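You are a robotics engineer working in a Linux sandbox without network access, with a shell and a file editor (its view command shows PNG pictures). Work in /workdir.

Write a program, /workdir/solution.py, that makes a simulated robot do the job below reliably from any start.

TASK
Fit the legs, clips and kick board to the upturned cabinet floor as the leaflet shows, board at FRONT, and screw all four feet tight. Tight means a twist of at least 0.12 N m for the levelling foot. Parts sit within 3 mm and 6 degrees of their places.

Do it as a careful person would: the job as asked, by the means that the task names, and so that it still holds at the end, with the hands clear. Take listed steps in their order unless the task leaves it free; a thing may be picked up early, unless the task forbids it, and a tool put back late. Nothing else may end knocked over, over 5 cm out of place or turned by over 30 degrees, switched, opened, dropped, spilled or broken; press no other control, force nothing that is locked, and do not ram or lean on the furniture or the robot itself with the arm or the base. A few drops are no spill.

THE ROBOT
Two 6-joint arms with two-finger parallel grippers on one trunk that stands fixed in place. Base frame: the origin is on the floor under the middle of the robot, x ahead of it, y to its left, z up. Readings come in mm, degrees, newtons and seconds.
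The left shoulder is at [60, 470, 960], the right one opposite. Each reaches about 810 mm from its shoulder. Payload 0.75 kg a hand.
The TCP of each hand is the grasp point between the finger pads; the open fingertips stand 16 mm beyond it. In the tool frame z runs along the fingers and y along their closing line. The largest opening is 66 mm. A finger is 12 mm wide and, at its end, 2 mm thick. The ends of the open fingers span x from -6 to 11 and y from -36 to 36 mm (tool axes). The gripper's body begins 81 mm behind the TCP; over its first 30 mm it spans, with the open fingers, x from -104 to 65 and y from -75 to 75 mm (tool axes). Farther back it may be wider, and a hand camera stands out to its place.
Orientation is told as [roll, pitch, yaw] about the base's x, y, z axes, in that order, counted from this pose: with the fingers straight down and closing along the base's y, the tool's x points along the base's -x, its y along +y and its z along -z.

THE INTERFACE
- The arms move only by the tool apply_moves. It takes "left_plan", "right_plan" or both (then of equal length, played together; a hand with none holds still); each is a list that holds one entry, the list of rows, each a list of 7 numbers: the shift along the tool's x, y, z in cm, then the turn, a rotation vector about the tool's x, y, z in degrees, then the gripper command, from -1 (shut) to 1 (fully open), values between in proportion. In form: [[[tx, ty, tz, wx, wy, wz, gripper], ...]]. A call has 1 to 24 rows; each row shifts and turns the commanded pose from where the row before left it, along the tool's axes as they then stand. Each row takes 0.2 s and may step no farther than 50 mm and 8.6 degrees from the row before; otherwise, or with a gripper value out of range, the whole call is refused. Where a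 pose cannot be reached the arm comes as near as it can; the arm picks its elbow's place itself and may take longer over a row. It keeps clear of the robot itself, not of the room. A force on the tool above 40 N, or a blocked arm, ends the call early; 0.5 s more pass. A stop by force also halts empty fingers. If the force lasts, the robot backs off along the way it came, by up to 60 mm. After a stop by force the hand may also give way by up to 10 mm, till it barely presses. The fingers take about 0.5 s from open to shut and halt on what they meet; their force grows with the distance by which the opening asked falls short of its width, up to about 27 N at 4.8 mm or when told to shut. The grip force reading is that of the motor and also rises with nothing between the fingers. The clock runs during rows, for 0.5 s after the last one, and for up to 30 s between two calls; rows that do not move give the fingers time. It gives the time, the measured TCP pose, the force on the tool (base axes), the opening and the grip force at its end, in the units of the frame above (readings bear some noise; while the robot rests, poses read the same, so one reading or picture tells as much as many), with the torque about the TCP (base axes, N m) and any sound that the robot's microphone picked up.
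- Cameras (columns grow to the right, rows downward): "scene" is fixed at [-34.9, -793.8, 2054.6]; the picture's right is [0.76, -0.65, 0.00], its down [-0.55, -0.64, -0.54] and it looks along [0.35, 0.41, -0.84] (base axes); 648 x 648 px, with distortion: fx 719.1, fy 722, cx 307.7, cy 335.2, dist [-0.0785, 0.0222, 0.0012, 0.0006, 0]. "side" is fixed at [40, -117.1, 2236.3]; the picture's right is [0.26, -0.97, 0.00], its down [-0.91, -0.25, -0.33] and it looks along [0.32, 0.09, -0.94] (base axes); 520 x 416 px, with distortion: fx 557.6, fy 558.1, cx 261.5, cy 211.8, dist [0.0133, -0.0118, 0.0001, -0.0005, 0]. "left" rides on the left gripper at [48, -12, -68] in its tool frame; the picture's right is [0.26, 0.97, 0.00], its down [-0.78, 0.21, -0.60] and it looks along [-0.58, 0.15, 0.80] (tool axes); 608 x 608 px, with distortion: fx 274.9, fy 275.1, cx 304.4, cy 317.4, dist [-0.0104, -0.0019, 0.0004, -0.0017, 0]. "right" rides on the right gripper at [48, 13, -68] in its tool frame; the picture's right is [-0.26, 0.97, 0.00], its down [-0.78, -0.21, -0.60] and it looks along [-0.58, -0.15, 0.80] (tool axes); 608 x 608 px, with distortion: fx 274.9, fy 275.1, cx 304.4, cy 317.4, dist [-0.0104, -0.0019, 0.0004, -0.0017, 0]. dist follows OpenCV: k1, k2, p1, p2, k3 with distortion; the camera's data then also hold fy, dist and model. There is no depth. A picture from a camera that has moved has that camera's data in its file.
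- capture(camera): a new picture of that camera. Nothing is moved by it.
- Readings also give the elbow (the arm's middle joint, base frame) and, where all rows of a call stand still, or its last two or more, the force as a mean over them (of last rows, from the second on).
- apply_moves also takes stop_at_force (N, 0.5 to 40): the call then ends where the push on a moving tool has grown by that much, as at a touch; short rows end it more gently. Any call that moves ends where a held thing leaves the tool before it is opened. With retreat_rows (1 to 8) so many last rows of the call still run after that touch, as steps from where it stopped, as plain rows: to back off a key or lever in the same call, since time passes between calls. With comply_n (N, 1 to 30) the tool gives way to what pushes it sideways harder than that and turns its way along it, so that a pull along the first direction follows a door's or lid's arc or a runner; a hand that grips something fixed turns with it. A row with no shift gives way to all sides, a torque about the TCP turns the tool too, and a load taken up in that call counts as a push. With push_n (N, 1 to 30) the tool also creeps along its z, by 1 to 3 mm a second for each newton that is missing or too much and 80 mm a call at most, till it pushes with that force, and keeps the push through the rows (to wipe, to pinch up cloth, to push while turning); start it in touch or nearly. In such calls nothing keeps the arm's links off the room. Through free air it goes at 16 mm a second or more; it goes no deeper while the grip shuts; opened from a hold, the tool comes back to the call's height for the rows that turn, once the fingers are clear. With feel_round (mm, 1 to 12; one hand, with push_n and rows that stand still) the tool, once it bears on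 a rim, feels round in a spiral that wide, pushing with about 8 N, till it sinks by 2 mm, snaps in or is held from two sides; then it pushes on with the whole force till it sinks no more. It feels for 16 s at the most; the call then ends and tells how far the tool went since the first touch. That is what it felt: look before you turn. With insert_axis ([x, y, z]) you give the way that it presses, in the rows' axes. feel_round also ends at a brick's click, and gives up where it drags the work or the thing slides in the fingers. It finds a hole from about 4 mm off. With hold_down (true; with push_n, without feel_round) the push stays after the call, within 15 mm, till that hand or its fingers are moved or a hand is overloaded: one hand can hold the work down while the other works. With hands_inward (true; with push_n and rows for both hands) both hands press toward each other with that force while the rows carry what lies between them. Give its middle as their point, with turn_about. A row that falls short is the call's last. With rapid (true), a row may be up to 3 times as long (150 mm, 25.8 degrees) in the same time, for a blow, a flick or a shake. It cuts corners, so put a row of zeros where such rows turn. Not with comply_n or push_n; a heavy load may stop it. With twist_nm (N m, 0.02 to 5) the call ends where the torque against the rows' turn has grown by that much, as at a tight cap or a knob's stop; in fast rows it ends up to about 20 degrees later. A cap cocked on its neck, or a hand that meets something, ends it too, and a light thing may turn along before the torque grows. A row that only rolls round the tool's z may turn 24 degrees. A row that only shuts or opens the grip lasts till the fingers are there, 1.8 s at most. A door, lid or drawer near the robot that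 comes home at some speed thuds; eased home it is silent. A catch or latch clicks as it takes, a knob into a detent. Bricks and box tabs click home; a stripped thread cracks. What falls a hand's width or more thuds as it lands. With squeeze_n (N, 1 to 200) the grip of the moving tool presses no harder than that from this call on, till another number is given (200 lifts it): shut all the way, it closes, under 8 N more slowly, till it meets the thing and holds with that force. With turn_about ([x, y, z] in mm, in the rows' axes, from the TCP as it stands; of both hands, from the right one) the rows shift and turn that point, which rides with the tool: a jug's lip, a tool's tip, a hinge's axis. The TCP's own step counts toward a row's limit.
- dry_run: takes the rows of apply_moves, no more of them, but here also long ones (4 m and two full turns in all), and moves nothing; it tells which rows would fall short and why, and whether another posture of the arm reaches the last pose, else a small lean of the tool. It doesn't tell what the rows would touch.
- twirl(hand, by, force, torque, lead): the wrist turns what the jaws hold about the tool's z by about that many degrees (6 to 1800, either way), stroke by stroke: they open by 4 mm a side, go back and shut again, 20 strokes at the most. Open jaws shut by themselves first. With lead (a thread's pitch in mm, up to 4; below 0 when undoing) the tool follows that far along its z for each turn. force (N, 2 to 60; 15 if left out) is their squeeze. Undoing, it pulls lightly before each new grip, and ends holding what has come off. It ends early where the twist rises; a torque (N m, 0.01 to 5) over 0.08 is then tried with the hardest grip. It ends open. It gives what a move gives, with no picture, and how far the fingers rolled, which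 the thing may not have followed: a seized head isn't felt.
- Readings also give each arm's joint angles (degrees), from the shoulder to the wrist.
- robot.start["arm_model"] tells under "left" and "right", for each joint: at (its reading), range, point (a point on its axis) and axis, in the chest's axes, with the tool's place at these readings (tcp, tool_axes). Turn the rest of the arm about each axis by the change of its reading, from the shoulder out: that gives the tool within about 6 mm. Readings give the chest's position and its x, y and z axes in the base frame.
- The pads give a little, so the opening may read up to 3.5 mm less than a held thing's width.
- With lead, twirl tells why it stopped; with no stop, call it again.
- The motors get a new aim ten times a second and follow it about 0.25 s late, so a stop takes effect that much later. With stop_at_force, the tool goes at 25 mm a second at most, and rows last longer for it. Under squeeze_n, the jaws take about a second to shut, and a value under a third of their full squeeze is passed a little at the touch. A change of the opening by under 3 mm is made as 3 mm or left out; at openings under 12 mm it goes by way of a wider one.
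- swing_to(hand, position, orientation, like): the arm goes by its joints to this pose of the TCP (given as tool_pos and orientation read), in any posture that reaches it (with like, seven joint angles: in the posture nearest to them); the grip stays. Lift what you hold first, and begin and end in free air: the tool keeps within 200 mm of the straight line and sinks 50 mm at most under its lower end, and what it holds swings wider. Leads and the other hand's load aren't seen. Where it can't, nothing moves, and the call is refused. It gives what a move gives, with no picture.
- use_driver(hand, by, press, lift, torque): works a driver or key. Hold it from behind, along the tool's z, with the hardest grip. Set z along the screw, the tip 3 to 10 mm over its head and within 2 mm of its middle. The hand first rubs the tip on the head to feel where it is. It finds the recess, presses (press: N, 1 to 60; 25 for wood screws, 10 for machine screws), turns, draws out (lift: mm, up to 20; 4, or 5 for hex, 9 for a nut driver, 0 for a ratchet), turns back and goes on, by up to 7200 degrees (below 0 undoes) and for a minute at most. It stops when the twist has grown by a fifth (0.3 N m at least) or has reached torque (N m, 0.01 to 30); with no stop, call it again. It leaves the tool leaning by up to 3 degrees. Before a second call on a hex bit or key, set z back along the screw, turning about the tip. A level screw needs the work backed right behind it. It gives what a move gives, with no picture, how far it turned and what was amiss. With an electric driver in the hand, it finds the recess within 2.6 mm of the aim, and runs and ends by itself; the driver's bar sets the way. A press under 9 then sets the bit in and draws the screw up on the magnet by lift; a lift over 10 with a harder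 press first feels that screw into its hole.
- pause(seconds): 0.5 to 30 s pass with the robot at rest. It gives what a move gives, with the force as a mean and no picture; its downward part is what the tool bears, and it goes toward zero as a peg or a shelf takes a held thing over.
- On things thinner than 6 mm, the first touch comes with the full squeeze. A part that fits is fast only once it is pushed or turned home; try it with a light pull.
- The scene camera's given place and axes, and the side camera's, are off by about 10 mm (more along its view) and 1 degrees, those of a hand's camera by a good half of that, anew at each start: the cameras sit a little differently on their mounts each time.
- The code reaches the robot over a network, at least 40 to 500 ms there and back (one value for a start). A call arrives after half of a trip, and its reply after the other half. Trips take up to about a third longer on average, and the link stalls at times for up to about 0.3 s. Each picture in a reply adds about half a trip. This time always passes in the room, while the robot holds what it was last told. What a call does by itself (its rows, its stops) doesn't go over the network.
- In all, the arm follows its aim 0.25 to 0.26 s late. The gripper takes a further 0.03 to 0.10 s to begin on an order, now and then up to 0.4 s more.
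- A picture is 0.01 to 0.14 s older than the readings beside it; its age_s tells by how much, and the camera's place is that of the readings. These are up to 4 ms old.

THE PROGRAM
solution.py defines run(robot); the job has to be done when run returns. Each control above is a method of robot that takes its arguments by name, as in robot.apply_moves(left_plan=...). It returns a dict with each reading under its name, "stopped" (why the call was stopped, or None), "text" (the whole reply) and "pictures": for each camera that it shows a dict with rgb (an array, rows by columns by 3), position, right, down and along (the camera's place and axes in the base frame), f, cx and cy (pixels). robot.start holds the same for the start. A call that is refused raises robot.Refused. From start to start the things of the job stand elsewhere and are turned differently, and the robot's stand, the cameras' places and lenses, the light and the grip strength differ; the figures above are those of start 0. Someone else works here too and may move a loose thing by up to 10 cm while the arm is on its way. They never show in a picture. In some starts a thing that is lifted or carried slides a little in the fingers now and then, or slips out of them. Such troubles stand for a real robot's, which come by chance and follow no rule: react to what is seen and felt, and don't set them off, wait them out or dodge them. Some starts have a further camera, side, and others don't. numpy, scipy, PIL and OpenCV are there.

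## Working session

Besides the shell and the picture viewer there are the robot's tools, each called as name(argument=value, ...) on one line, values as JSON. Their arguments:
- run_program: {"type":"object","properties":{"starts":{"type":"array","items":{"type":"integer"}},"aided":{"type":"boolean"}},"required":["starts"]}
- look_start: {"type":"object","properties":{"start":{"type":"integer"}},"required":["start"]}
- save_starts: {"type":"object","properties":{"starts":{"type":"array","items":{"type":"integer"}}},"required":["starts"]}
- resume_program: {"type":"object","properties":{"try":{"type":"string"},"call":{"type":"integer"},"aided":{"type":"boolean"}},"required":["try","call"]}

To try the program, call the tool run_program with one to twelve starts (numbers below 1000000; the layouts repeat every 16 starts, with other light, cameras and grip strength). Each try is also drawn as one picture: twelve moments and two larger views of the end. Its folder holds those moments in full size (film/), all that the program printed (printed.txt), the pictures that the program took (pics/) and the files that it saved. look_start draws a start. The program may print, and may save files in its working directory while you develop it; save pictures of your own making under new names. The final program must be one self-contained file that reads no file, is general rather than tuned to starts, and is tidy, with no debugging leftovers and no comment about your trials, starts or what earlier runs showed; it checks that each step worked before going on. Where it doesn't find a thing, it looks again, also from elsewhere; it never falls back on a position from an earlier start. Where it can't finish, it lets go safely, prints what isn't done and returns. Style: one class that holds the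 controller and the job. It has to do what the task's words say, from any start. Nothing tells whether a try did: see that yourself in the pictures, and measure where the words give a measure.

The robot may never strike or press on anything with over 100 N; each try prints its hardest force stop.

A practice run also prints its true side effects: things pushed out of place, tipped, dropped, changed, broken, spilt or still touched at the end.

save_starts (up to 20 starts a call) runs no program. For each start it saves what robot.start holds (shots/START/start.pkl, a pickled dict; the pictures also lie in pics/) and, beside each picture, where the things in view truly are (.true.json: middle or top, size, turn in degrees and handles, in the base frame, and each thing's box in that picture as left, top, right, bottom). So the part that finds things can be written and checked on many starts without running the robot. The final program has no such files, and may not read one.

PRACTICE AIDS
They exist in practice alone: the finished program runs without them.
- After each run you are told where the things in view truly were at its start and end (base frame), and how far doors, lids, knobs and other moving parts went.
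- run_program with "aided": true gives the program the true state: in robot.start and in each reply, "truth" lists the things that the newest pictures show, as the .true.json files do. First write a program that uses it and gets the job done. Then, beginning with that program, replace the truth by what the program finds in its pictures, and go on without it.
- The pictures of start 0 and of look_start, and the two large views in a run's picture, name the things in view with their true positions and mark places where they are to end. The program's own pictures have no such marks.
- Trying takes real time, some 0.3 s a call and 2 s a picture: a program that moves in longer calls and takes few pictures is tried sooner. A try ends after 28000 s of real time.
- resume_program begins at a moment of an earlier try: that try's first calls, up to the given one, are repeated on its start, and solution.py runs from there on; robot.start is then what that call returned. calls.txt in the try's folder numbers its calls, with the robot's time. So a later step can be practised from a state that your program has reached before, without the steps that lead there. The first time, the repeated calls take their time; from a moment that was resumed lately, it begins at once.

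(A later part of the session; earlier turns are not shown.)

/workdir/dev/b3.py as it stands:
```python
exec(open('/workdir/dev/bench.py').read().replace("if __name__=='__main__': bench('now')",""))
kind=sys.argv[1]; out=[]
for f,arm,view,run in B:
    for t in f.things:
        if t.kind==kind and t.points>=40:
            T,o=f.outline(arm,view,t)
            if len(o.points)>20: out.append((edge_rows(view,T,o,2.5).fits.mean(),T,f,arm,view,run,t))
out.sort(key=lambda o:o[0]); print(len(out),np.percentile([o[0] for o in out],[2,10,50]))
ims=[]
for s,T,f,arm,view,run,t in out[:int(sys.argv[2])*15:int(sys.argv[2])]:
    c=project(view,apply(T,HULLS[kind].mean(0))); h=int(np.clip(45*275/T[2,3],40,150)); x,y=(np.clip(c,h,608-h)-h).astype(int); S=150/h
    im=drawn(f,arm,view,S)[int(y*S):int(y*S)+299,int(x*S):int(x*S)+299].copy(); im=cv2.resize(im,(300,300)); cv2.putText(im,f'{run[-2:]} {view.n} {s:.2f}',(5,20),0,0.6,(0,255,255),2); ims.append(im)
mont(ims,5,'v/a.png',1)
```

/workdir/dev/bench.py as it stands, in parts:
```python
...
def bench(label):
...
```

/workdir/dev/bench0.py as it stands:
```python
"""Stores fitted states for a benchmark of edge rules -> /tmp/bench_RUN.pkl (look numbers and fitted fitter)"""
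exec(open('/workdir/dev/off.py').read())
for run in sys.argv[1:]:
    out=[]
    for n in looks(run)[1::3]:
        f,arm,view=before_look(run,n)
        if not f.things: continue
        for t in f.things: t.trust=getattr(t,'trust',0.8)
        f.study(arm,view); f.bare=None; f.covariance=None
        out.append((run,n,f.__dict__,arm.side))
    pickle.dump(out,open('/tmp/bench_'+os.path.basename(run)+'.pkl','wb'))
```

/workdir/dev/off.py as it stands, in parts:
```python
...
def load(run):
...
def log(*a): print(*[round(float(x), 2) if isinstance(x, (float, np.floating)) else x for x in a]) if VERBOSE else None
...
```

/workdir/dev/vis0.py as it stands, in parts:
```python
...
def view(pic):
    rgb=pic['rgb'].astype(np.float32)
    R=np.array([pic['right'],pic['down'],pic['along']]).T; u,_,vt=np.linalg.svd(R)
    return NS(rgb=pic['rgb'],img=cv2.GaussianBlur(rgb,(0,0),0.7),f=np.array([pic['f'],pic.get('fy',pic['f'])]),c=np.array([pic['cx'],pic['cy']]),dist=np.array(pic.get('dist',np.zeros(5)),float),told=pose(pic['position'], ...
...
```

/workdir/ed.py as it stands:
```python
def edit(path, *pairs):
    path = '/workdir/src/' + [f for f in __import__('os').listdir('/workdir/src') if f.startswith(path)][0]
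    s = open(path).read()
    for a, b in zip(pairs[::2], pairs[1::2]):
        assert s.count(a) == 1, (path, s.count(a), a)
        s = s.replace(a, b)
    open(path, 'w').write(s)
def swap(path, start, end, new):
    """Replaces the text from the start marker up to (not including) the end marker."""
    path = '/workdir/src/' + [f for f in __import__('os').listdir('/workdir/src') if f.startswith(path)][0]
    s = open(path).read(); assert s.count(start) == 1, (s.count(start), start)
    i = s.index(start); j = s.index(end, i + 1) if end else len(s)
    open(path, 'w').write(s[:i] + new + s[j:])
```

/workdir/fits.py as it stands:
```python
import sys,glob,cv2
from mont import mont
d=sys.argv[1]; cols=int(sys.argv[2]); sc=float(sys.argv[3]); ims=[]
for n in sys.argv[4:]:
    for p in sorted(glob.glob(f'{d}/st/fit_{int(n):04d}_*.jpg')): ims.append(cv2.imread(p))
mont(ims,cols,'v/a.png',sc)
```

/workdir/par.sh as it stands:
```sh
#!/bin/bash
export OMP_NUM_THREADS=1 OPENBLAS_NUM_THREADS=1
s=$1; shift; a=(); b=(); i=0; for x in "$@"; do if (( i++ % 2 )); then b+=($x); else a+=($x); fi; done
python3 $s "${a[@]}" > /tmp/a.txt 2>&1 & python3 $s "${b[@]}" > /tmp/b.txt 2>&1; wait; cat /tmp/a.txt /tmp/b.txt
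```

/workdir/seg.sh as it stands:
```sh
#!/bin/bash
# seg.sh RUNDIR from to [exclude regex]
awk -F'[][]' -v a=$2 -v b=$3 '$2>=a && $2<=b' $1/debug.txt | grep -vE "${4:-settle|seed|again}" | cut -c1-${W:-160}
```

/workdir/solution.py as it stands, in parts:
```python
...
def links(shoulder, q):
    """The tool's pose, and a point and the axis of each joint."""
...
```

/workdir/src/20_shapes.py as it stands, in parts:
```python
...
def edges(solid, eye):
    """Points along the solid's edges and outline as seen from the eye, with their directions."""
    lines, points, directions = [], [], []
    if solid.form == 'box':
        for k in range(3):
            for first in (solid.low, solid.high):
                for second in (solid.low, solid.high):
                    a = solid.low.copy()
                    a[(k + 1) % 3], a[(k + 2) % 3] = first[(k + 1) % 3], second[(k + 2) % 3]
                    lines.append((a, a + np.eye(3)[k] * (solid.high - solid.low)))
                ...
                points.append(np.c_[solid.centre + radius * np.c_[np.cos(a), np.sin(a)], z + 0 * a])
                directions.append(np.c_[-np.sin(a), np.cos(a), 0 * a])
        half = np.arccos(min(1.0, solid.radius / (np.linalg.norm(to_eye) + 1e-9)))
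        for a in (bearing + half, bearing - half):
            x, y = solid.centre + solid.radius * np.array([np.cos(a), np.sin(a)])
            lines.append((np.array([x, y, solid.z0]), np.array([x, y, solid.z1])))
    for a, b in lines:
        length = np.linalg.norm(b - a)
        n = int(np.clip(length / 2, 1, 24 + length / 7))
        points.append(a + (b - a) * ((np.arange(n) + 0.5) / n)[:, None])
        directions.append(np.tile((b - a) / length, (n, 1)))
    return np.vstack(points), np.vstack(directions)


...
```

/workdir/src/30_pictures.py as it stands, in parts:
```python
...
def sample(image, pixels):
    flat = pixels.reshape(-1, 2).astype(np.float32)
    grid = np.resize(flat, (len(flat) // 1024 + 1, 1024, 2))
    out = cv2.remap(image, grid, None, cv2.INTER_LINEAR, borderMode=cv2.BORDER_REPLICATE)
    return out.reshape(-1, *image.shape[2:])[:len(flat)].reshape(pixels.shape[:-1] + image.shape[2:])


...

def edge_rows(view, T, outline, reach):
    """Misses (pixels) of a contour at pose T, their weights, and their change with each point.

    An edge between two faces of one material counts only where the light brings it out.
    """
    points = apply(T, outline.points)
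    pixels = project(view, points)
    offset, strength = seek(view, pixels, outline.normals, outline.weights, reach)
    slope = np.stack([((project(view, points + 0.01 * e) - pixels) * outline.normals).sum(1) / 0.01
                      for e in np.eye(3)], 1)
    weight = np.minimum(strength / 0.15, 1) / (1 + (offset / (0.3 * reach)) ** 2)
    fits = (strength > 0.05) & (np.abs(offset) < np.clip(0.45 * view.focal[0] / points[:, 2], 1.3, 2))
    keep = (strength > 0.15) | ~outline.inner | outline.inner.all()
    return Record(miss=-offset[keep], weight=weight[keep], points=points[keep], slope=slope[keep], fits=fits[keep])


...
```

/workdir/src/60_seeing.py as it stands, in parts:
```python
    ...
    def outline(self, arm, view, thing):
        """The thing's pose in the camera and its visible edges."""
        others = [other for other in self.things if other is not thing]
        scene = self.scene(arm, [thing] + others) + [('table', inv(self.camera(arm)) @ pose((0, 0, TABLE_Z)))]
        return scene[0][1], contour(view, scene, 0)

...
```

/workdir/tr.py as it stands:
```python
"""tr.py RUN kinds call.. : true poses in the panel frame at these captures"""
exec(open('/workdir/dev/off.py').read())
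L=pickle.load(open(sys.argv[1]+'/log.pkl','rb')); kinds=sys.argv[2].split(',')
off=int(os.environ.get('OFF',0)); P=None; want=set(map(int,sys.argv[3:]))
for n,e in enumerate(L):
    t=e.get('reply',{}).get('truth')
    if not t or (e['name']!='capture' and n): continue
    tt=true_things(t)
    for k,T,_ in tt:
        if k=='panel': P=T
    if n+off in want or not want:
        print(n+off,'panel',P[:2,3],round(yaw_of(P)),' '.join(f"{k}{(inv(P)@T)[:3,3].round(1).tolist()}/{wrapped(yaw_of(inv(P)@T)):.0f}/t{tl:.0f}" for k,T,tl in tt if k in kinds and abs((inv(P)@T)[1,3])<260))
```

```bash
cd /workdir && cat > dev/fs.py <<'E'
exec(open('/workdir/dev/off.py').read())
def Jac(sh,q):
    T,p,a=links(sh,q); return np.vstack([np.cross(a,T[:3,3]-p).T/1000,a.T])
for run in sys.argv[1:]:
    L=pickle.load(open(run+'/log.pkl','rb')); st=L[0]['reply']; out={'left':[],'right':[]}
    for n,e in enumerate(L):
        r=e.get('reply',{})
        if e['name']=='apply_moves' and 'left_force' in r:
            s='left' if 'left_plan' in e['args'] else 'right'; sh=np.add(st['chest position'],st['arm_model'][s]['point'][1])
            q=np.delete(r[s+'_joint angles'],2); F=np.r_[r[s+'_force'],r[s+'_ft_torque']]
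            out[s].append(np.r_[q[2],np.linalg.norm(F[:3]),Jac(sh,q).T@F,r[s+'_width']])
    for s,o in out.items():
        o=np.array(o); print(run[-7:],s[0],'q3 pct',np.percentile(o[:,0],[1,10,50]).round(),'F max',np.percentile(o[:,1],[90,99,100]).round(),'tau1',np.percentile(o[:,3],[1,50,99]).round(1),'tau2',np.percentile(o[:,4],[1,50,99]).round(1),'tau4',np.percentile(o[:,6],[1,50,99]).round(1), 'board tau1',np.percentile(o[abs(o[:,-1]-15.6)<1,3],[0,100]).round(1) if (abs(o[:,-1]-15.6)<1).any() else '')
E
python3 dev/fs.py runs/018_*
```

```text
start22 l q3 pct [42. 47. 55.] F max [18. 24. 27.] tau1 [-4.5  0.7  3.7] tau2 [-3.1  0.4  3.7] tau4 [-1.8 -0.   3.8] board tau1 [-5.5  4.6]
start22 r q3 pct [40. 45. 60.] F max [18. 23. 30.] tau1 [-8.4  0.5  4.3] tau2 [-6.9  0.   5.2] tau4 [-3.8 -0.1  3.4] board tau1 
start23 l q3 pct [41. 43. 50.] F max [17. 22. 23.] tau1 [-7.   0.5  3.1] tau2 [-4.7  0.3  2.7] tau4 [-1.9 -0.1  2.7] board tau1 [-3.8  3.2]
start23 r q3 pct [24. 41. 49.] F max [18. 26. 32.] tau1 [-7.3  0.7  4.2] tau2 [-5.6  0.6  5.6] tau4 [-4.1  0.1  3.8] board tau1 [-5.1  5.4]
start24 l q3 pct [35. 42. 47.] F max [21. 26. 31.] tau1 [-1.8  1.   4.6] tau2 [-2.5  0.8  4.6] tau4 [-1.6 -0.   4.6] board tau1 [-8.9  5.5]
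start24 r q3 pct [42. 59. 95.] F max [13. 20. 22.] tau1 [-12.6   0.6   3.1] tau2 [-9.3  0.3  4.6] tau4 [-3.3 -0.1  2.2] board tau1 
start25 l q3 pct [37. 53. 66.] F max [19. 33. 35.] tau1 [-5.2  0.9  4.3] tau2 [-4.6  0.5  4.3] tau4 [-2.8 -0.   3.1] board tau1 [-3.8  5. ]
start25 r q3 pct [48. 50. 88.] F max [17. 26. 27.] tau1 [-7.6  0.3  3.1] tau2 [-6.2 -0.5  4.6] tau4 [-4.  -0.2  2.6] board tau1 
start26 l q3 pct [35. 42. 62.] F max [18. 27. 31.] tau1 [-4.8  0.4  3.2] tau2 [-4.3  0.3  3.4] tau4 [-1.6  0.   3.6] board tau1 [-3.5  3.6]
start26 r q3 pct [35. 37. 42.] F max [18. 25. 29.] tau1 [-8.1  0.5  3.4] tau2 [-6.  -0.   4.4] tau4 [-4.3 -0.1  3.8] board tau1 
start27 l q3 pct [29. 46. 54.] F max [20. 29. 36.] tau1 [-5.8  0.8  4.2] tau2 [-3.8  0.6  3.5] tau4 [-2.1 -0.   3.3] board tau1 [-4.8  4.7]
start27 r q3 pct [40. 47. 57.] F max [19. 26. 34.] tau1 [-4.5  0.8  4.2] tau2 [-6.   0.5  5.6] tau4 [-4.1  0.2  4. ] board tau1 
start28 l q3 pct [28. 43. 49.] F max [23. 32. 37.] tau1 [-4.5  0.6  4.4] tau2 [-4.8  0.5  4.5] tau4 [-3.1 -0.1  4.4] board tau1 [-3.6  5.9]
start28 r q3 pct [41. 42. 62.] F max [17. 24. 26.] tau1 [-6.2  0.4  3.4] tau2 [-5.9 -0.2  5.1] tau4 [-4.2 -0.2  3.5] board tau1 
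start29 l q3 pct [33. 43. 54.] F max [20. 24. 36.] tau1 [-5.6  0.4  3.6] tau2 [-4.   0.3  3.8] tau4 [-1.8 -0.   3.8] board tau1 [-5.9  5.6]
start29 r q3 pct [40. 47. 59.] F max [17. 24. 25.] tau1 [-5.9  0.7  4.2] tau2 [-5.1  0.2  5.6] tau4 [-3.3 -0.   3.7] board tau1 
start30 l q3 pct [13. 45. 68.] F max [18. 22. 32.] tau1 [-7.   0.2  3.6] tau2 [-4.6 -0.1  5.3] tau4 [-2.3 -0.1  3.3] board tau1 
start30 r q3 pct [22. 51. 84.] F max [17. 25. 30.] tau1 [-2.9  0.5  3.5] tau2 [-4.5 -0.1  5.2] tau4 [-4.4 -0.2  3.8] board tau1 
start31 l q3 pct [23. 28. 68.] F max [24. 32. 33.] tau1 [-8.3  0.6  4.1] tau2 [-4.2  0.4  4.2] tau4 [-3.1  0.1  4.5] board tau1 [-6.   3.7]
start31 r q3 pct [38. 42. 69.] F max [18. 24. 25.] tau1 [-9.6  0.6  4.1] tau2 [-8.1 -0.4  5.5] tau4 [-4.3 -0.1  3.9] board tau1 
start32 l q3 pct [35. 40. 56.] F max [17. 19. 20.] tau1 [-8.9  0.1  4. ] tau2 [-5.2  0.   3.8] tau4 [-2.   0.1  2.3] board tau1 [-9.   3.2]
start32 r q3 pct [49. 50. 74.] F max [13. 16. 16.] tau1 [-9.3  0.4  3.4] tau2 [-5.8 -0.4  4.4] tau4 [-2.7 -0.2  2.2] board tau1 
start33 l q3 pct [36. 39. 60.] F max [21. 30. 33.] tau1 [-6.6  0.7  4.3] tau2 [-4.   0.3  5.5] tau4 [-2.5 -0.   5.4] board tau1 [-1.7  4.3]
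start33 r q3 pct [32. 33. 49.] F max [20. 26. 32.] tau1 [-4.5  0.9  4.5] tau2 [-5.   0.3  6.1] tau4 [-3.8  0.1  4.6] board tau1 
```

```bash
cd /workdir && W=150 ./seg.sh runs/018_start24 300 524 'settle|again|seed|width|look' | head -75; python3 tr.py runs/018_start24 foot,leg 336 345 400 450 520 1785
```

```text
[302]    approach [ 0.04  0.27  0.01 -0.03 -0.03 -0.18] 14.65
[310]        in hand [  23.95    0.4    28.87  -59.71 -129.22   22.41]
[310]    like 0.64
[310] CHECKPOINT held_rear_left_foot call 310 time 656.9
[312]        in hand [  23.94    0.35   28.92  -59.73 -129.21   22.36]
[314]        in hand [  23.83    0.34   29.05  -59.9  -129.25   22.41]
[321]    pressed [ 0.38 -3.36  0.35] [1.5, -1.6, 3.8]
[322]    pressed [ 0.26 -0.44  0.11] [-20.7, 11.5, 2.2]
[326]    offset rear left foot [-0.35  0.25 -0.3   0.01  0.6   0.18] 0.8 102
[326] CHECKPOINT rear_left_foot call 326 time 689.2
[326] strokes left 10.54 0 70 tilt 50.0
[333]    stroke 70.23 [ 1.52 -1.24  0.39] 50.4 [-22.7, 8.7, -2.5] [-0.13, -0.27, 0.22]
[335]    foot 70.23 [ 87.82 104.69  90.71] 0.21 0.61 0 0.0
[343]    stroke 70.02 [ 0.89 -1.11  0.37] 50.3 [-23.3, 9.1, -2.0] [-0.11, -0.06, 0.25]
[345]    foot 140.25 [ 88.91 104.51  89.8 ] 0.94 0.59 0 0.0
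[347]    stroke 70.11 [0.5  0.97 0.76] 51.0 [-24.3, 9.0, -2.9] [-0.17, -0.15, 0.24]
[349]    foot 210.35 [ 90.08 104.61  88.68] 2.02 0.71 0 0.0
[351]    stroke 70.19 [1.28 0.72 0.44] 50.3 [-22.3, 7.9, -2.7] [-0.05, -0.13, 0.23]
[353]    foot 280.54 [ 90.5  104.62  87.91] 2.33 0.66 0 0.0
[355]    stroke 70.06 [0.6  1.26 0.48] 50.3 [-20.5, 8.4, -2.7] [-0.17, -0.22, 0.28]
[357]    foot 350.6 [ 90.03 104.79  87.3 ] 1.8 0.63 0 0.0
[359]    stroke 70.24 [0.3  1.68 0.41] 51.0 [-21.7, 8.5, -2.7] [-0.19, -0.18, 0.26]
[361]    foot 420.85 [ 89.39 104.74  86.96] 1.12 0.62 0 0.0
[364]    stroke 70.31 [ 0.15 -1.65  0.32] 50.5 [-1.4, -0.8, -2.6] [-0.13, -0.11, 0.17]
[366]    foot 491.16 [ 88.86 104.69  86.68] 0.54 0.66 0 0.0
[369]    stroke 69.95 [ 0.29 -2.25  0.42] 50.3 [-14.8, 6.5, -2.9] [-0.13, -0.2, 0.25]
[371]    foot 561.1 [ 88.36 104.49  86.5 ] 0.16 0.71 0 0.0
[376]    stroke 70.08 [0.15 2.   0.08] 51.0 [-2.5, 0.6, -0.9] [0.13, 0.29, -0.21]
[378]    foot 631.18 [ 87.95 104.45  86.16] 0.53 0.74 0 0.0
[383]    stroke 70.02 [ 0.89 -2.9   0.59] 50.5 [-0.8, -0.3, -3.0] [0.01, 0.02, 0.07]
[385]    foot 701.19 [ 87.83 104.4   85.61] 0.58 0.7 0 0.0
[388]    stroke 70.03 [1.   0.77 0.42] 50.3 [-5.5, 2.7, 0.0] [0.15, 0.3, -0.22]
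[390]    foot 771.23 [ 87.97 104.56  84.98] 0.44 0.8 0 0.0
[392]    stroke 70.09 [0.97 2.08 0.23] 51.1 [-24.3, 9.0, -1.4] [-0.16, -0.06, 0.15]
[394]    foot 841.32 [ 87.38 104.41  84.64] 1.04 0.72 0 0.0
[396]    stroke 70.12 [ 1.58 -1.2   0.52] 50.7 [-15.1, 6.4, -4.7] [-0.12, -0.32, 0.25]
[398]    foot 911.44 [ 87.09 104.34  84.33] 1.38 0.57 0 0.0
[406]    stroke 69.95 [ 1.28 -2.66  0.53] 50.3 [-16.2, 6.2, -2.9] [0.01, -0.26, 0.25]
[408]    foot 981.39 [ 86.76 104.39  83.93] 1.8 0.73 0 0.0
[410]    stroke 70.16 [0.5  0.27 0.41] 51.0 [-19.0, 7.6, -2.8] [0.02, -0.11, 0.18]
[412]    foot 1051.55 [ 87.02 104.45  83.24] 1.44 0.65 0 70.16
[414]    stroke 69.64 [ 0.22 -2.48  0.78] 50.5 [-20.7, 6.5, -2.0] [-0.2, -0.17, 0.5]
[416]    foot 1121.19 [ 87.77 104.47  82.45] 0.57 0.6 0 139.8
[418] !! stopped: stopped in row 5 (left hand): the torque grew by the amount asked; the commanded pose is now the measured one
[419]    stroke 15.15 [1.32 1.58 0.63] 50.4 [-13.5, 8.3, 0.7] [-0.07, -0.14, -0.04]
[421]    foot 1171.19 [ 88.12 104.58  82.29] 0.26 0.66 1 154.94
[425]    stroke 24.73 [ 2.76 -6.59  1.18] 48.7 [-11.7, 7.2, -0.3] [-0.02, 0.05, 0.23]
[427]    foot 1221.19 [ 88.26 104.53  82.13] 0.15 0.7 0 179.67
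[429] !! stopped: stopped in row 5 (left hand): the torque grew by the amount asked; the commanded pose is now the measured one
[430]    stroke 15.18 [ 1.23 -0.8   0.58] 50.3 [-4.9, 2.6, -0.3] [0.31, 0.23, 0.16]
[432]    foot 1271.19 [ 88.96 104.42  81.88] 0.64 0.59 1 194.85
[434]    stroke 24.84 [ 1.94 -5.82  0.79] 49.0 [4.0, -3.3, -1.6] [0.08, 0.44, 0.21]
[436]    foot 1321.19 [ 89.9  104.41  81.35] 1.64 0.76 0 219.69
[438]    stroke 70.16 [2.74 0.33 0.67] 47.5 [-21.5, 7.2, -2.0] [0.08, 0.1, -0.01]
[440]    foot 1391.35 [ 90.19 104.45  81.13] 1.86 0.69 0 289.86
[442] !! stopped: stopped in row 6 (left hand): the torque grew by the amount asked; the commanded pose is now the measured one
[443]    stroke 18.17 [0.69 1.07 0.7 ] 50.5 [9.7, -8.0, 0.5] [0.2, 0.31, 0.23]
[445]    foot 1441.35 [ 90.63 104.4   81.06] 2.35 0.62 1 308.02
[448]    stroke 25.02 [ 1.   -1.97  0.47] 50.0 [-8.3, 5.2, -1.4] [0.07, 0.01, 0.15]
[450]    foot 1491.35 [ 90.57 104.4   80.99] 2.24 0.74 0 333.04
[452] !! stopped: stopped in row 6 (left hand): the torque grew by the amount asked; the commanded pose is now the measured one
[453]    stroke 18.76 [0.72 0.06 0.62] 50.5 [-0.3, -0.2, -1.0] [0.04, 0.08, 0.09]
[455]    foot 1541.35 [ 90.52 104.39  80.82] 2.19 0.57 1 351.81
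[458]    stroke 24.78 [ 1.54 -5.12  0.58] 48.7 [-0.9, 0.3, -0.3] [0.26, 0.33, 0.24]
[460]    foot 1591.35 [ 90.43 104.34  80.96] 2.0 0.68 0 376.59
[463] !! stopped: stopped in row 5 (left hand): the torque grew by the amount asked; the commanded pose is now the measured one
[464]    stroke 15.02 [ 1.25 -0.35  0.47] 50.3 [3.2, -2.5, -0.4] [0.31, 0.23, 0.18]
[466]    foot 1641.35 [ 90.29 104.31  81.09] 1.76 0.72 1 391.61
[468]    stroke 24.76 [ 1.05 -3.65  0.37] 49.0 [9.5, -7.0, -3.1] [0.25, 0.27, 0.14]
[470]    foot 1691.35 [ 90.8  104.28  80.99] 2.35 0.64 0 416.37
[472]    stroke 69.88 [ 2.19 -7.48  1.29] 47.5 [-25.7, 9.3, -6.1] [-0.21, -0.16, 0.38]
[474]    foot 1761.23 [ 91.   104.3   80.94] 2.55 0.59 0 486.25
[480] !! stopped: stopped in row 6 (left hand): the torque grew by the amount asked; the commanded pose is now the measured one
[481]    stroke 17.08 [ 0.61 -0.55  0.5 ] 50.3 [-15.3, 10.5, -0.1] [-0.2, -0.21, -0.17]
[483]    foot 1811.23 [ 90.71 104.3   81.27] 2.15 0.73 1 503.33
345 panel [559.   3.] -4 leg[-57.5, 105.2, 22.0]/0/t0 leg[87.9, 104.4, 22.0]/90/t0 leg[-57.8, -105.3, 22.0]/0/t0 leg[87.5, -105.1, 22.0]/0/t0 foot[46.4, -204.3, 0.0]/-7/t0 foot[87.9, 104.4, 90.0]/-126/t0 foot[120.9, -210.1, 0.0]/4/t0
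450 panel [559.   3.] -4 leg[-57.5, 105.2, 22.0]/0/t0 leg[87.9, 104.4, 22.0]/89/t0 leg[-58.8, -105.4, 22.0]/0/t0 leg[87.5, -105.1, 22.0]/0/t0 foot[46.4, -204.3, 0.0]/-7/t0 foot[87.9, 104.4, 82.0]/8/t0 foot[120.9, -210.1, 0.0]/4/t0
520 panel [559.   3.] -4 leg[-57.5, 105.2, 22.0]/0/t0 leg[87.9, 104.4, 22.0]/89/t0 leg[-58.9, -104.4, 22.0]/0/t0 leg[86.6, -105.2, 22.0]/0/t0 foot[46.4, -204.3, 0.0]/-7/t0 foot[87.9, 104.4, 82.0]/8/t0 foot[120.9, -210.1, 0.0]/4/t0
```

```bash
cd /workdir && cat > dev/screws.py <<'E'
import re,sys
for run in sys.argv[1:]:
    seq=None; stop=False
    def out():
        if seq: print(run[-2:],head,' '.join(seq[-14:]))
    for l in open(run+'/debug.txt'):
        if ' strokes ' in l: out(); w=l.split(); head=f'{w[0]:6} {w[2][0]} span {w[5]:>3} tilt {w[7]:>4}:'; seq=[]; tot=0; first=None
        elif 'torque grew' in l: stop=True
        elif '  stroke ' in l:
            m=re.match(r'.*stroke (\S+) \[ *(\S+) +(\S+) +(\S+) *\] (\S+)',l); a=float(m[1]); tot+=a
            if stop and first is None: first=tot; head+=f' first {tot:5.0f} |'
            if first is not None or tot>1200: seq.append(f"{a:.0f}{'S' if stop else ''}({float(m[3]):.0f},{float(m[5]):.0f})")
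            stop=False
        elif '  foot ' in l and seq:
            m=re.match(r'.*foot \S+ \[ *(\S+) +(\S+) +(\S+) *\]',l); seq[-1]+=f'z{float(m[3]):.1f}'
    out()
E
python3 dev/screws.py runs/016_* runs/018_* | cut -c1-200
```

```text
20 [326]  l span  90 tilt 40.0: first  1177 | 7S(1,50)z82.3 9S(1,50)z82.3
20 [443]  r span  90 tilt 40.0: first  1092 | 14S(1,50)z82.7 25(-5,49)z82.6 12S(4,50)z82.6 25(-4,49)z82.7 13S(2,50)z82.7 25(-4,49)z82.7 90(-6,48)z82.7 90(-7,48)z82.7 14S(3,50)z82.7 25(-5,49)z82.7 13S(
20 [622]  l span 140 tilt 10.0: first  1121 | 2S(2,51)z82.6 18S(-2,50)z82.6
20 [721]  r span 140 tilt  5.0: first  1119 | 2S(-0,50)z82.2 3S(1,51)z82.3
21 [353]  l span 100 tilt 35.0: first  1102 | 2S(6,51)z82.5 24(-4,50)z82.4 2S(6,51)z82.5 24(-6,48)z82.4 3S(6,51)z82.4 3S(4,51)z82.4
21 [492]  r span  70 tilt 50.0: first  1108 | 60S(-2,50)z82.4 11S(-1,51)z82.1
21 [602]  l span 140 tilt  5.0: first  1102 | 122S(-3,50)z82.3 24(-2,51)z82.3 26S(-1,51)z82.2 18S(-1,50)z82.2
21 [698]  r span 140 tilt 10.0: first  1105 | 125S(-3,50)z82.2 3S(4,51)z82.0
22 [341]  l span  90 tilt 40.0: first  1101 | 21S(0,50)z82.5 24(-3,50)z82.5 18S(6,50)z82.5 24(-2,50)z82.5 19S(6,50)z82.5 24(-7,48)z82.6 90(-10,48)z82.5 18S(4,50)z82.6 24(-3,50)z82.5 18S(9,50)z82.6 24(
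22 [511]  r span  80 tilt 40.0: first  1221 | 22S(3,50)z82.5 24(-4,50)z82.6 8S(4,51)z82.6 24(-3,50)z82.6 79(-10,48)z82.5 8S(6,51)z82.4 24(-6,48)z82.4 22S(2,50)z82.4 24(-4,48)z82.6
22 [670]  l span 140 tilt  5.0: first  1092 | 112S(-1,50)z82.6 7S(-1,50)z82.7
22 [765]  r span 140 tilt  5.0: first  1099 | 121S(-3,50)z82.3 6S(-4,49)z82.2
23 [424]  l span  80 tilt 45.0: first  1110 | 67S(-2,51)z82.5 25(-6,50)z82.5 13S(2,51)z82.5 24(-3,51)z82.4 13S(3,51)z82.4 24(-4,51)z82.4 80(-6,49)z82.5 14S(5,51)z82.5 24(-3,51)z82.5 13S(3,51)z82.6 24(
23 [593]  r span  60 tilt 50.0: first  1104 | 21S(0,51)z82.4 25(-4,51)z82.4 19S(-1,50)z82.4 25(-4,51)z82.4 18S(1,50)z82.4 25(-5,51)z82.5 60(-7,48)z82.4 18S(-1,50)z82.4 24(-7,48)z82.4 22S(1,51)z82.4 25
23 [774]  l span 140 tilt 10.0: first  1101 | 120S(-4,51)z82.6 16S(-1,50)z82.5
23 [859]  r span 140 tilt 10.0: first  1120 | 3S(4,51)z82.0 15S(-3,48)z82.0
24 [326]  l span  70 tilt 50.0: first  1136 | 19S(0,50)z80.8 25(-5,49)z81.0 15S(-0,50)z81.1 25(-4,49)z81.0 70(-7,48)z80.9 17S(-1,50)z81.3 25(-4,50)z81.0 15S(4,50)z81.0 25(-4,49)z81.1 15S(0,50)z81.2 25
24 [526]  l span  60 tilt 50.0: first    15 | 60(-8,47)z81.7 15S(-2,50)z81.7 25(-5,49)z81.7 15S(-1,50)z82.0 25(-3,50)z81.8 18S(-0,50)z81.8 25(-4,49)z81.8 15S(-0,50)z81.8 25(-5,49)z81.7 20S(-2,50)z81.6
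24 [764]  l span  60 tilt 50.0: first    18 | 14S(3,50)z81.8 25(-4,49)z81.8 15S(1,50)z81.8 24(-3,50)z81.8 18S(-1,50)z81.7 25(-3,50)z81.8 15S(-0,50)z81.8 25(-3,50)z81.7 60(-8,48)z81.6 14S(-2,48)z81.6 2
24 [1018] l span  60 tilt 45.0: first    12 | 24(-3,51)z82.3 12S(1,50)z82.3 25(-3,50)z82.2 14S(-2,50)z82.2 25(-5,49)z82.2 60(-7,47)z82.2 60(-8,47)z82.1 12S(2,50)z82.2 25(-5,49)z82.2 13S(3,50)z82.2 24(
24 [1290] l span  60 tilt 45.0: first   133 | 25(-6,49)z82.0 60(-8,47)z82.1 13S(1,50)z82.1 25(-2,51)z82.2 12S(4,50)z82.3 25(-7,49)z82.2 12S(7,50)z82.2 25(-6,49)z82.1 13S(-0,50)z82.2 25(-5,49)z82.2 18S
24 [1533] l span  70 tilt 50.0: first    15 | 30S(-3,48)z81.7 25(-4,49)z81.7 70(-8,47)z81.8 15S(-0,50)z81.9 25(-4,49)z81.8 70(-8,47)z81.8 70(-5,47)z81.7 15S(0,50)z81.7 25(-7,49)z81.8 70(1,48)z81.8 16S
26 [286]  l span 100 tilt 35.0: first  1092 | 91S(0,50)z82.4 24(-2,51)z82.5 21S(1,51)z82.5 24(-2,51)z82.5 12S(6,50)z82.5 25(-5,49)z82.5 100(-10,48)z82.5 12S(5,50)z82.5 25(-4,50)z82.5 13S(2,50)z82.5 24
26 [483]  r span  70 tilt 50.0: first  1101 | 50S(0,50)z82.6 24(-2,50)z82.5 70(-4,47)z82.5 70(-4,47)z82.5 70(-7,47)z82.8 29S(1,48)z82.3 24(-3,48)z82.5 70(-5,46)z82.6
26 [659]  l span 140 tilt  5.0: first  1110 | 132S(-4,50)z82.7 24(-2,50)z82.7 2S(1,51)z82.9 2S(0,50)z82.9
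26 [755]  r span 140 tilt 10.0: first  1127 | 10S(-0,50)z82.3 23S(-3,49)z82.3
27 [373]  l span  90 tilt 40.0: first  1102 | 24(-4,48)z82.5 23S(5,51)z82.4 24(2,51)z82.4 3S(4,51)z82.4 24(-2,50)z82.4 4S(8,51)z82.4 24(-4,48)z82.4 25S(1,51)z82.4 24(0,50)z82.4 23S(5,51)z82.4 24(-2,50
27 [667]  r span  80 tilt 40.0: first   246 | 6S(0,50)z82.7 24(-5,49)z82.7 12S(1,51)z82.7 25(-1,50)z82.7 6S(3,50)z82.7 24(-2,51)z82.7 7S(2,50)z82.7 24(-4,49)z82.7 6S(1,50)z82.8 24(-5,49)z82.8 6S(1,50)
27 [841]  l span 140 tilt  5.0: first  1089 | 109S(-1,50)z82.5 5S(-1,50)z82.5
27 [935]  r span 140 tilt  5.0: first  1154 | 35S(-0,51)z82.3 2S(4,51)z82.3
28 [331]  l span  70 tilt 45.0: first  1204 | 13S(-2,50)z82.3 24(-3,50)z82.3 14S(0,50)z82.3 24(-3,51)z82.3 16S(0,50)z82.2 24(-3,50)z82.3 12S(0,50)z82.2 24(-5,50)z82.2 16S(1,50)z82.2 24(-4,50)z82.3 69(
28 [511]  r span  90 tilt 35.0: first  1106 | 25S(1,50)z82.6 3S(-0,51)z82.5
28 [612]  l span 140 tilt  5.0: first  1106 | 127S(-2,50)z82.5 5S(-0,51)z82.5
28 [713]  r span 140 tilt  5.0: first  1091 | 112S(-2,51)z82.5 5S(-2,50)z82.5
29 [317]  l span  90 tilt 40.0: first  1112 | 8S(1,50)z82.7 24(-5,48)z82.7 32S(-0,51)z82.5 25(-2,48)z82.7 6S(6,51)z82.8 24(-4,48)z82.8 7S(4,51)z82.8 24(-5,48)z82.7 9S(-0,50)z82.7 25(-3,48)z82.7 7S(1,5
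29 [508]  r span  90 tilt 35.0: first  1153 | 16S(3,50)z82.7 25(-3,49)z82.7 13S(-1,48)z82.8 24(-4,48)z82.8 10S(1,48)z82.8 24(-4,49)z82.8 13S(-0,48)z82.8 24(-4,48)z82.8 90(-8,47)z82.7 9S(0,48)z82.8 24(
29 [682]  l span 140 tilt 10.0: first  1121 | 3S(0,51)z82.9 23S(-3,50)z82.9
29 [809]  r span 140 tilt 10.0: first   558 | 138S(-6,48)z82.3 8S(-1,49)z82.2
33 [289]  l span  90 tilt 40.0: first  1177 | 7S(-1,50)z82.8 25(-2,50)z82.7 13S(1,51)z82.7 10S(-1,50)z82.8
33 [415]  r span  40 tilt 60.0: first  1123 | 38S(-3,50)z81.7 25S(-6,49)z81.6
33 [601]  l span 140 tilt  5.0: first  1094 | 115S(3,50)z82.8 8S(-2,50)z82.7
33 [685]  r span 100 tilt 35.0: first  1105 | 6S(6,51)z82.5 24(-5,50)z82.4 2S(5,51)z82.5 24(-5,50)z82.4 100(-9,50)z82.5 2S(5,51)z82.5 24(-4,50)z82.4 100(-5,50)z82.4 30S(-1,51)z82.5 24(-5,50)z82.4 2S(3
```

```bash
cd /workdir && W=190 ./seg.sh runs/018_start31 222 262 'again|seed' | head -60; python3 tr.py runs/018_start31 board 236 243 245 250 259; python3 fits.py runs/018_start31 2 0.75 243 246 250 259
```

```text
[222]    pressed [1.23 0.66 0.2 ] [4.0, -3.5, 17.0]
[226]   look 226 left 0.6s pa0:0.97/230 bo1:1.00/23 re2:0.94/169 fo3:0.96/75 cl4:0.86/110 le6:0.85/40 le7:0.97/37 le8:0.80/74 fo12:0.96/50
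[226]    offset front left clip [ 0.4  -0.22  0.61 -0.58 -0.62 -0.02] 0.86 110
[226] CHECKPOINT front_left_clip call 226 time 415.8
[226] plan front board [495.01 225.64 758.05] left 9.42 tilt 10.0 z 78.52 [-65.  20.  18.   0.   0. -90.]
[228]   look 228 left 1.3s pa0:1.00/108 bo1:0.62/155 re2:0.84/127
[228]    approach [ 0.06  0.04  0.02  0.    0.   -0.02] 40.0
[228]    settle [1.25 3.94 0.2 ] [0. 0. 0. 0. 0. 0.]
[232]   look 232 left 0.7s pa0:1.00/51 bo1:0.45/121 re2:0.89/71
[232]    settle [1.29 5.86 0.31] [0. 0. 0. 0. 0. 0.]
[233]    settle [0.75 0.35 0.14] [0. 0. 0. 0. 0. 0.]
[234]    width 15.6 33.3
[236]   look 236 left 0.8s pa0:1.00/77 bo1H:0.39/72 re2:1.00/33
[236]        in hand [  14.65   -1.28   77.62  122.78 -122.65  -11.2 ]
[236]    like 1.85
[238]   look 238 left 1.0s pa0:0.97/176 bo1H:0.43/72 re2:0.72/148 cl4:0.96/110 cl5:0.78/58 le8:0.81/63
[238]        in hand [  14.64   -0.97   77.57  122.84 -122.54  -10.8 ]
[238]    settle [ 1.68 10.04  0.32] [0. 0. 0. 0. 0. 0.]
[239]    settle [ 0.92 -0.56  0.13] [0. 0. 0. 0. 0. 0.]
[240]    pressed [ 1.07 -0.4   0.09] [12.4, -17.7, 11.3]
[244]   look 244 left 1.1s pa0:0.97/231 bo1:0.68/99 re2:0.76/142 cl4:0.92/114 cl5:0.87/77 le7:0.90/29 le8:0.75/63
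[244] plan front board [424.19  20.06 768.03] right 2.39 tilt 15.0 z 78.78 None
[247]   look 247 right 1.2s pa0:0.95/208 bo1:0.70/70 re2:0.84/224 cl4:0.91/111 cl5:0.91/117 le8:0.79/73 le9:0.77/77 fo10:0.94/126 fo11:0.92/90
[247]    approach [ 0.24  0.08 -0.    0.01  0.02 -0.14] 33.36
[247]    settle [0.93 0.84 0.4 ] [0. 0. 0. 0. 0. 0.]
[250]   look 250 right 2.5s pa0:0.99/141 bo1:0.26/53? cl4:0.91/107 cl5:0.90/82 le8:0.73/37 le9:0.84/32 fo11:0.95/22
[250] SETBACK a board is not between the fingers
[252] search ['board']
[254]   look 254 right 1.9s pa0:0.97/379 bo1:0.76/63 re2:0.79/122 fo3:0.81/99 cl4:1.00/42 cl5:0.84/112 le6:0.93/86 le7:0.98/85 le8:0.82/28 le9:0.84/63 fo10:0.88/117 fo11:0.89/102 fo12:0.84/5
[254] plan front board [424.57  20.17 768.03] right 2.41 tilt 15.0 z 78.78 None
[256]   look 256 right 1.6s pa0:0.96/205 bo1:0.68/69 re2:0.89/221 cl4:0.95/111 cl5:0.93/113 le8:0.84/74 le9:0.87/76 fo10:0.94/126 fo11:0.90/89
[256]    approach [ 0.23  0.01  0.01  0.01  0.01 -0.02] 33.25
[256]    settle [1.98 0.19 0.27] [0. 0. 0. 0. 0. 0.]
[259]   look 259 right 2.4s pa0:1.00/140 bo1:0.30/53? cl4:0.90/107 cl5:0.90/84 le8:0.78/46 le9:0.76/37 fo11:1.00/30
[259] SETBACK a board is not between the fingers
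[261] search ['board']
236 panel [493.  -4.] 6 board[31.4, 215.6, 16.0]/-101/t0
250 panel [493.  -4.] 6 board[-63.0, 20.4, 18.0]/-90/t0
259 panel [493.  -4.] 6 board[-63.0, 20.4, 18.0]/-90/t0
```

View /workdir/v/a.png

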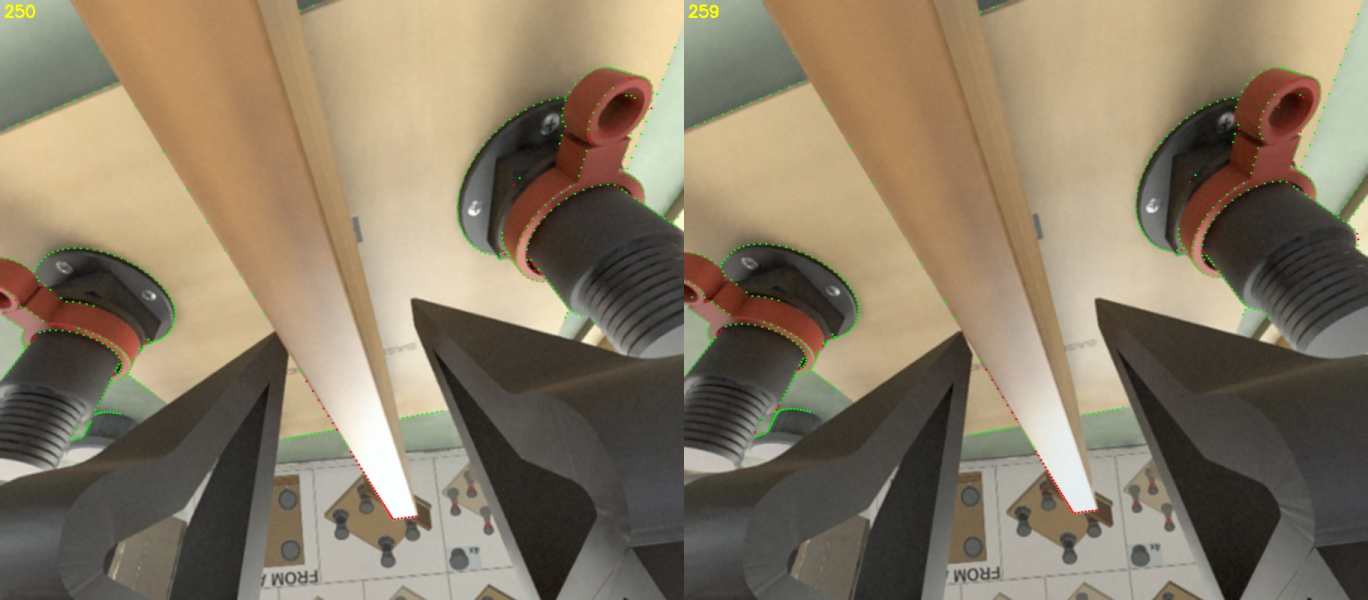

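```bash
cd /workdir && rm /tmp/bench_*; sed -i 's/looks(run)\[1::3\]/looks(run)[1:260:4]/' dev/bench0.py; python3 - <<'E'
from ed import *
edit('20', """        n = int(np.clip(length / 2, 1, 24 + length / 7))
        points.append(a + (b - a) * ((np.arange(n) + 0.5) / n)[:, None])
        directions.append(np.tile((b - a) / length, (n, 1)))
""", """        n, way = int(np.clip(length / 2, 1, 24 + length / 7)), (b - a) / length
        nearest = (eye - a) @ way
        aside = np.linalg.norm(a + nearest * way - eye) + 40
        angles = np.linspace(*np.arctan2((-nearest, length - nearest), aside), 2 * n + 1)[1::2]
        points.append(a + way * (nearest + aside * np.tan(angles))[:, None])
        directions.append(np.tile(way, (n, 1)))
""", '''"""Points along the solid's edges and outline as seen from the eye, with their directions."""''',
'''"""Points along the solid's edges and outline, about evenly as the eye sees them, with their directions."""''')
edit('30', "    keep = (strength > 0.15) | ~outline.inner | outline.inner.all()\n",
"""    white = sample(view.image, pixels[:, None] + [[-2], [2]] * outline.normals[:, None]).min(2).max(1) > WHITE
    keep = np.where(outline.inner, strength > 0.15, fits | ~white)
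    keep |= keep.sum() < 10
""", "    An edge between two faces of one material counts only where the light brings it out.",
"    An edge between two faces of one material, or one in white glare, counts only where it shows.",
"def edge_rows(", "WHITE = 200\n\n\ndef edge_rows(")
E
time ./par.sh dev/bench0.py runs/018_start{22,23,25,26,27,28,29,31,32,33}
cat > dev/b2.py <<'E'
exec(open('/workdir/dev/bench.py').read().replace("if __name__=='__main__': bench('now')",""))
for WHITE in (300,200): bench(str(WHITE))
E
python3 dev/b2.py; python3 dev/b3.py board 2
```

```text
300
  board   125 n  97 true [0.32 0.51 0.86] 2.5mm [0.24 0.57] 30mm [0.08 0.24 0.44]
  boardH    9 n  64 true [0.36 0.53 0.92] 2.5mm [0.05 0.1 ] 30mm [0.01 0.11 0.15]
  clip    148 n  81 true [0.66 0.78 0.92] 2.5mm [0.32 0.54] 30mm [0.09 0.26 0.36]
  clipH    24 n 173 true [0.76 0.84 0.9 ] 2.5mm [0.29 0.42] 30mm [0.09 0.16 0.18]
  foot    454 n  97 true [0.51 0.64 0.82] 2.5mm [0.31 0.66] 30mm [0.08 0.21 0.34]
  footH    25 n  73 true [0.54 0.58 0.75] 2.5mm [0.22 0.33] 30mm [0.06 0.1  0.12]
  leg     222 n  62 true [0.45 0.72 0.91] 2.5mm [0.21 0.61] 30mm [0.07 0.19 0.36]
  legH     26 n  84 true [0.7  0.74 0.8 ] 2.5mm [0.2  0.33] 30mm [0.12 0.19 0.23]
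  panel   340 n 142 true [0.83 0.92 0.97] 2.5mm [0.31 0.62] 30mm [0.08 0.17 0.28]
  rest    189 n 144 true [0.61 0.69 0.82] 2.5mm [0.44 0.76] 30mm [0.11 0.34 0.48]
200
  board   125 n  97 true [0.32 0.54 0.86] 2.5mm [0.25 0.58] 30mm [0.09 0.25 0.44]
  boardH    9 n  64 true [0.45 0.68 1.  ] 2.5mm [0.05 0.11] 30mm [0.02 0.14 0.15]
  clip    148 n  81 true [0.66 0.81 0.92] 2.5mm [0.32 0.54] 30mm [0.09 0.26 0.36]
  clipH    24 n 173 true [0.76 0.84 0.9 ] 2.5mm [0.29 0.42] 30mm [0.1  0.16 0.18]
  foot    454 n  97 true [0.53 0.64 0.83] 2.5mm [0.33 0.66] 30mm [0.09 0.23 0.38]
  footH    25 n  73 true [0.63 0.66 0.76] 2.5mm [0.25 0.38] 30mm [0.06 0.12 0.13]
  leg     222 n  62 true [0.45 0.72 0.91] 2.5mm [0.21 0.62] 30mm [0.07 0.19 0.37]
  legH     26 n  84 true [0.74 0.76 0.82] 2.5mm [0.2  0.37] 30mm [0.13 0.2  0.23]
  panel   340 n 142 true [0.83 0.92 0.97] 2.5mm [0.31 0.62] 30mm [0.08 0.17 0.29]
  rest    189 n 144 true [0.61 0.71 0.86] 2.5mm [0.44 0.78] 30mm [0.12 0.4  0.53]
134 [0.32 0.54 0.87]
real	1m53.069s
user	3m27.966s
sys	0m3.265s
```

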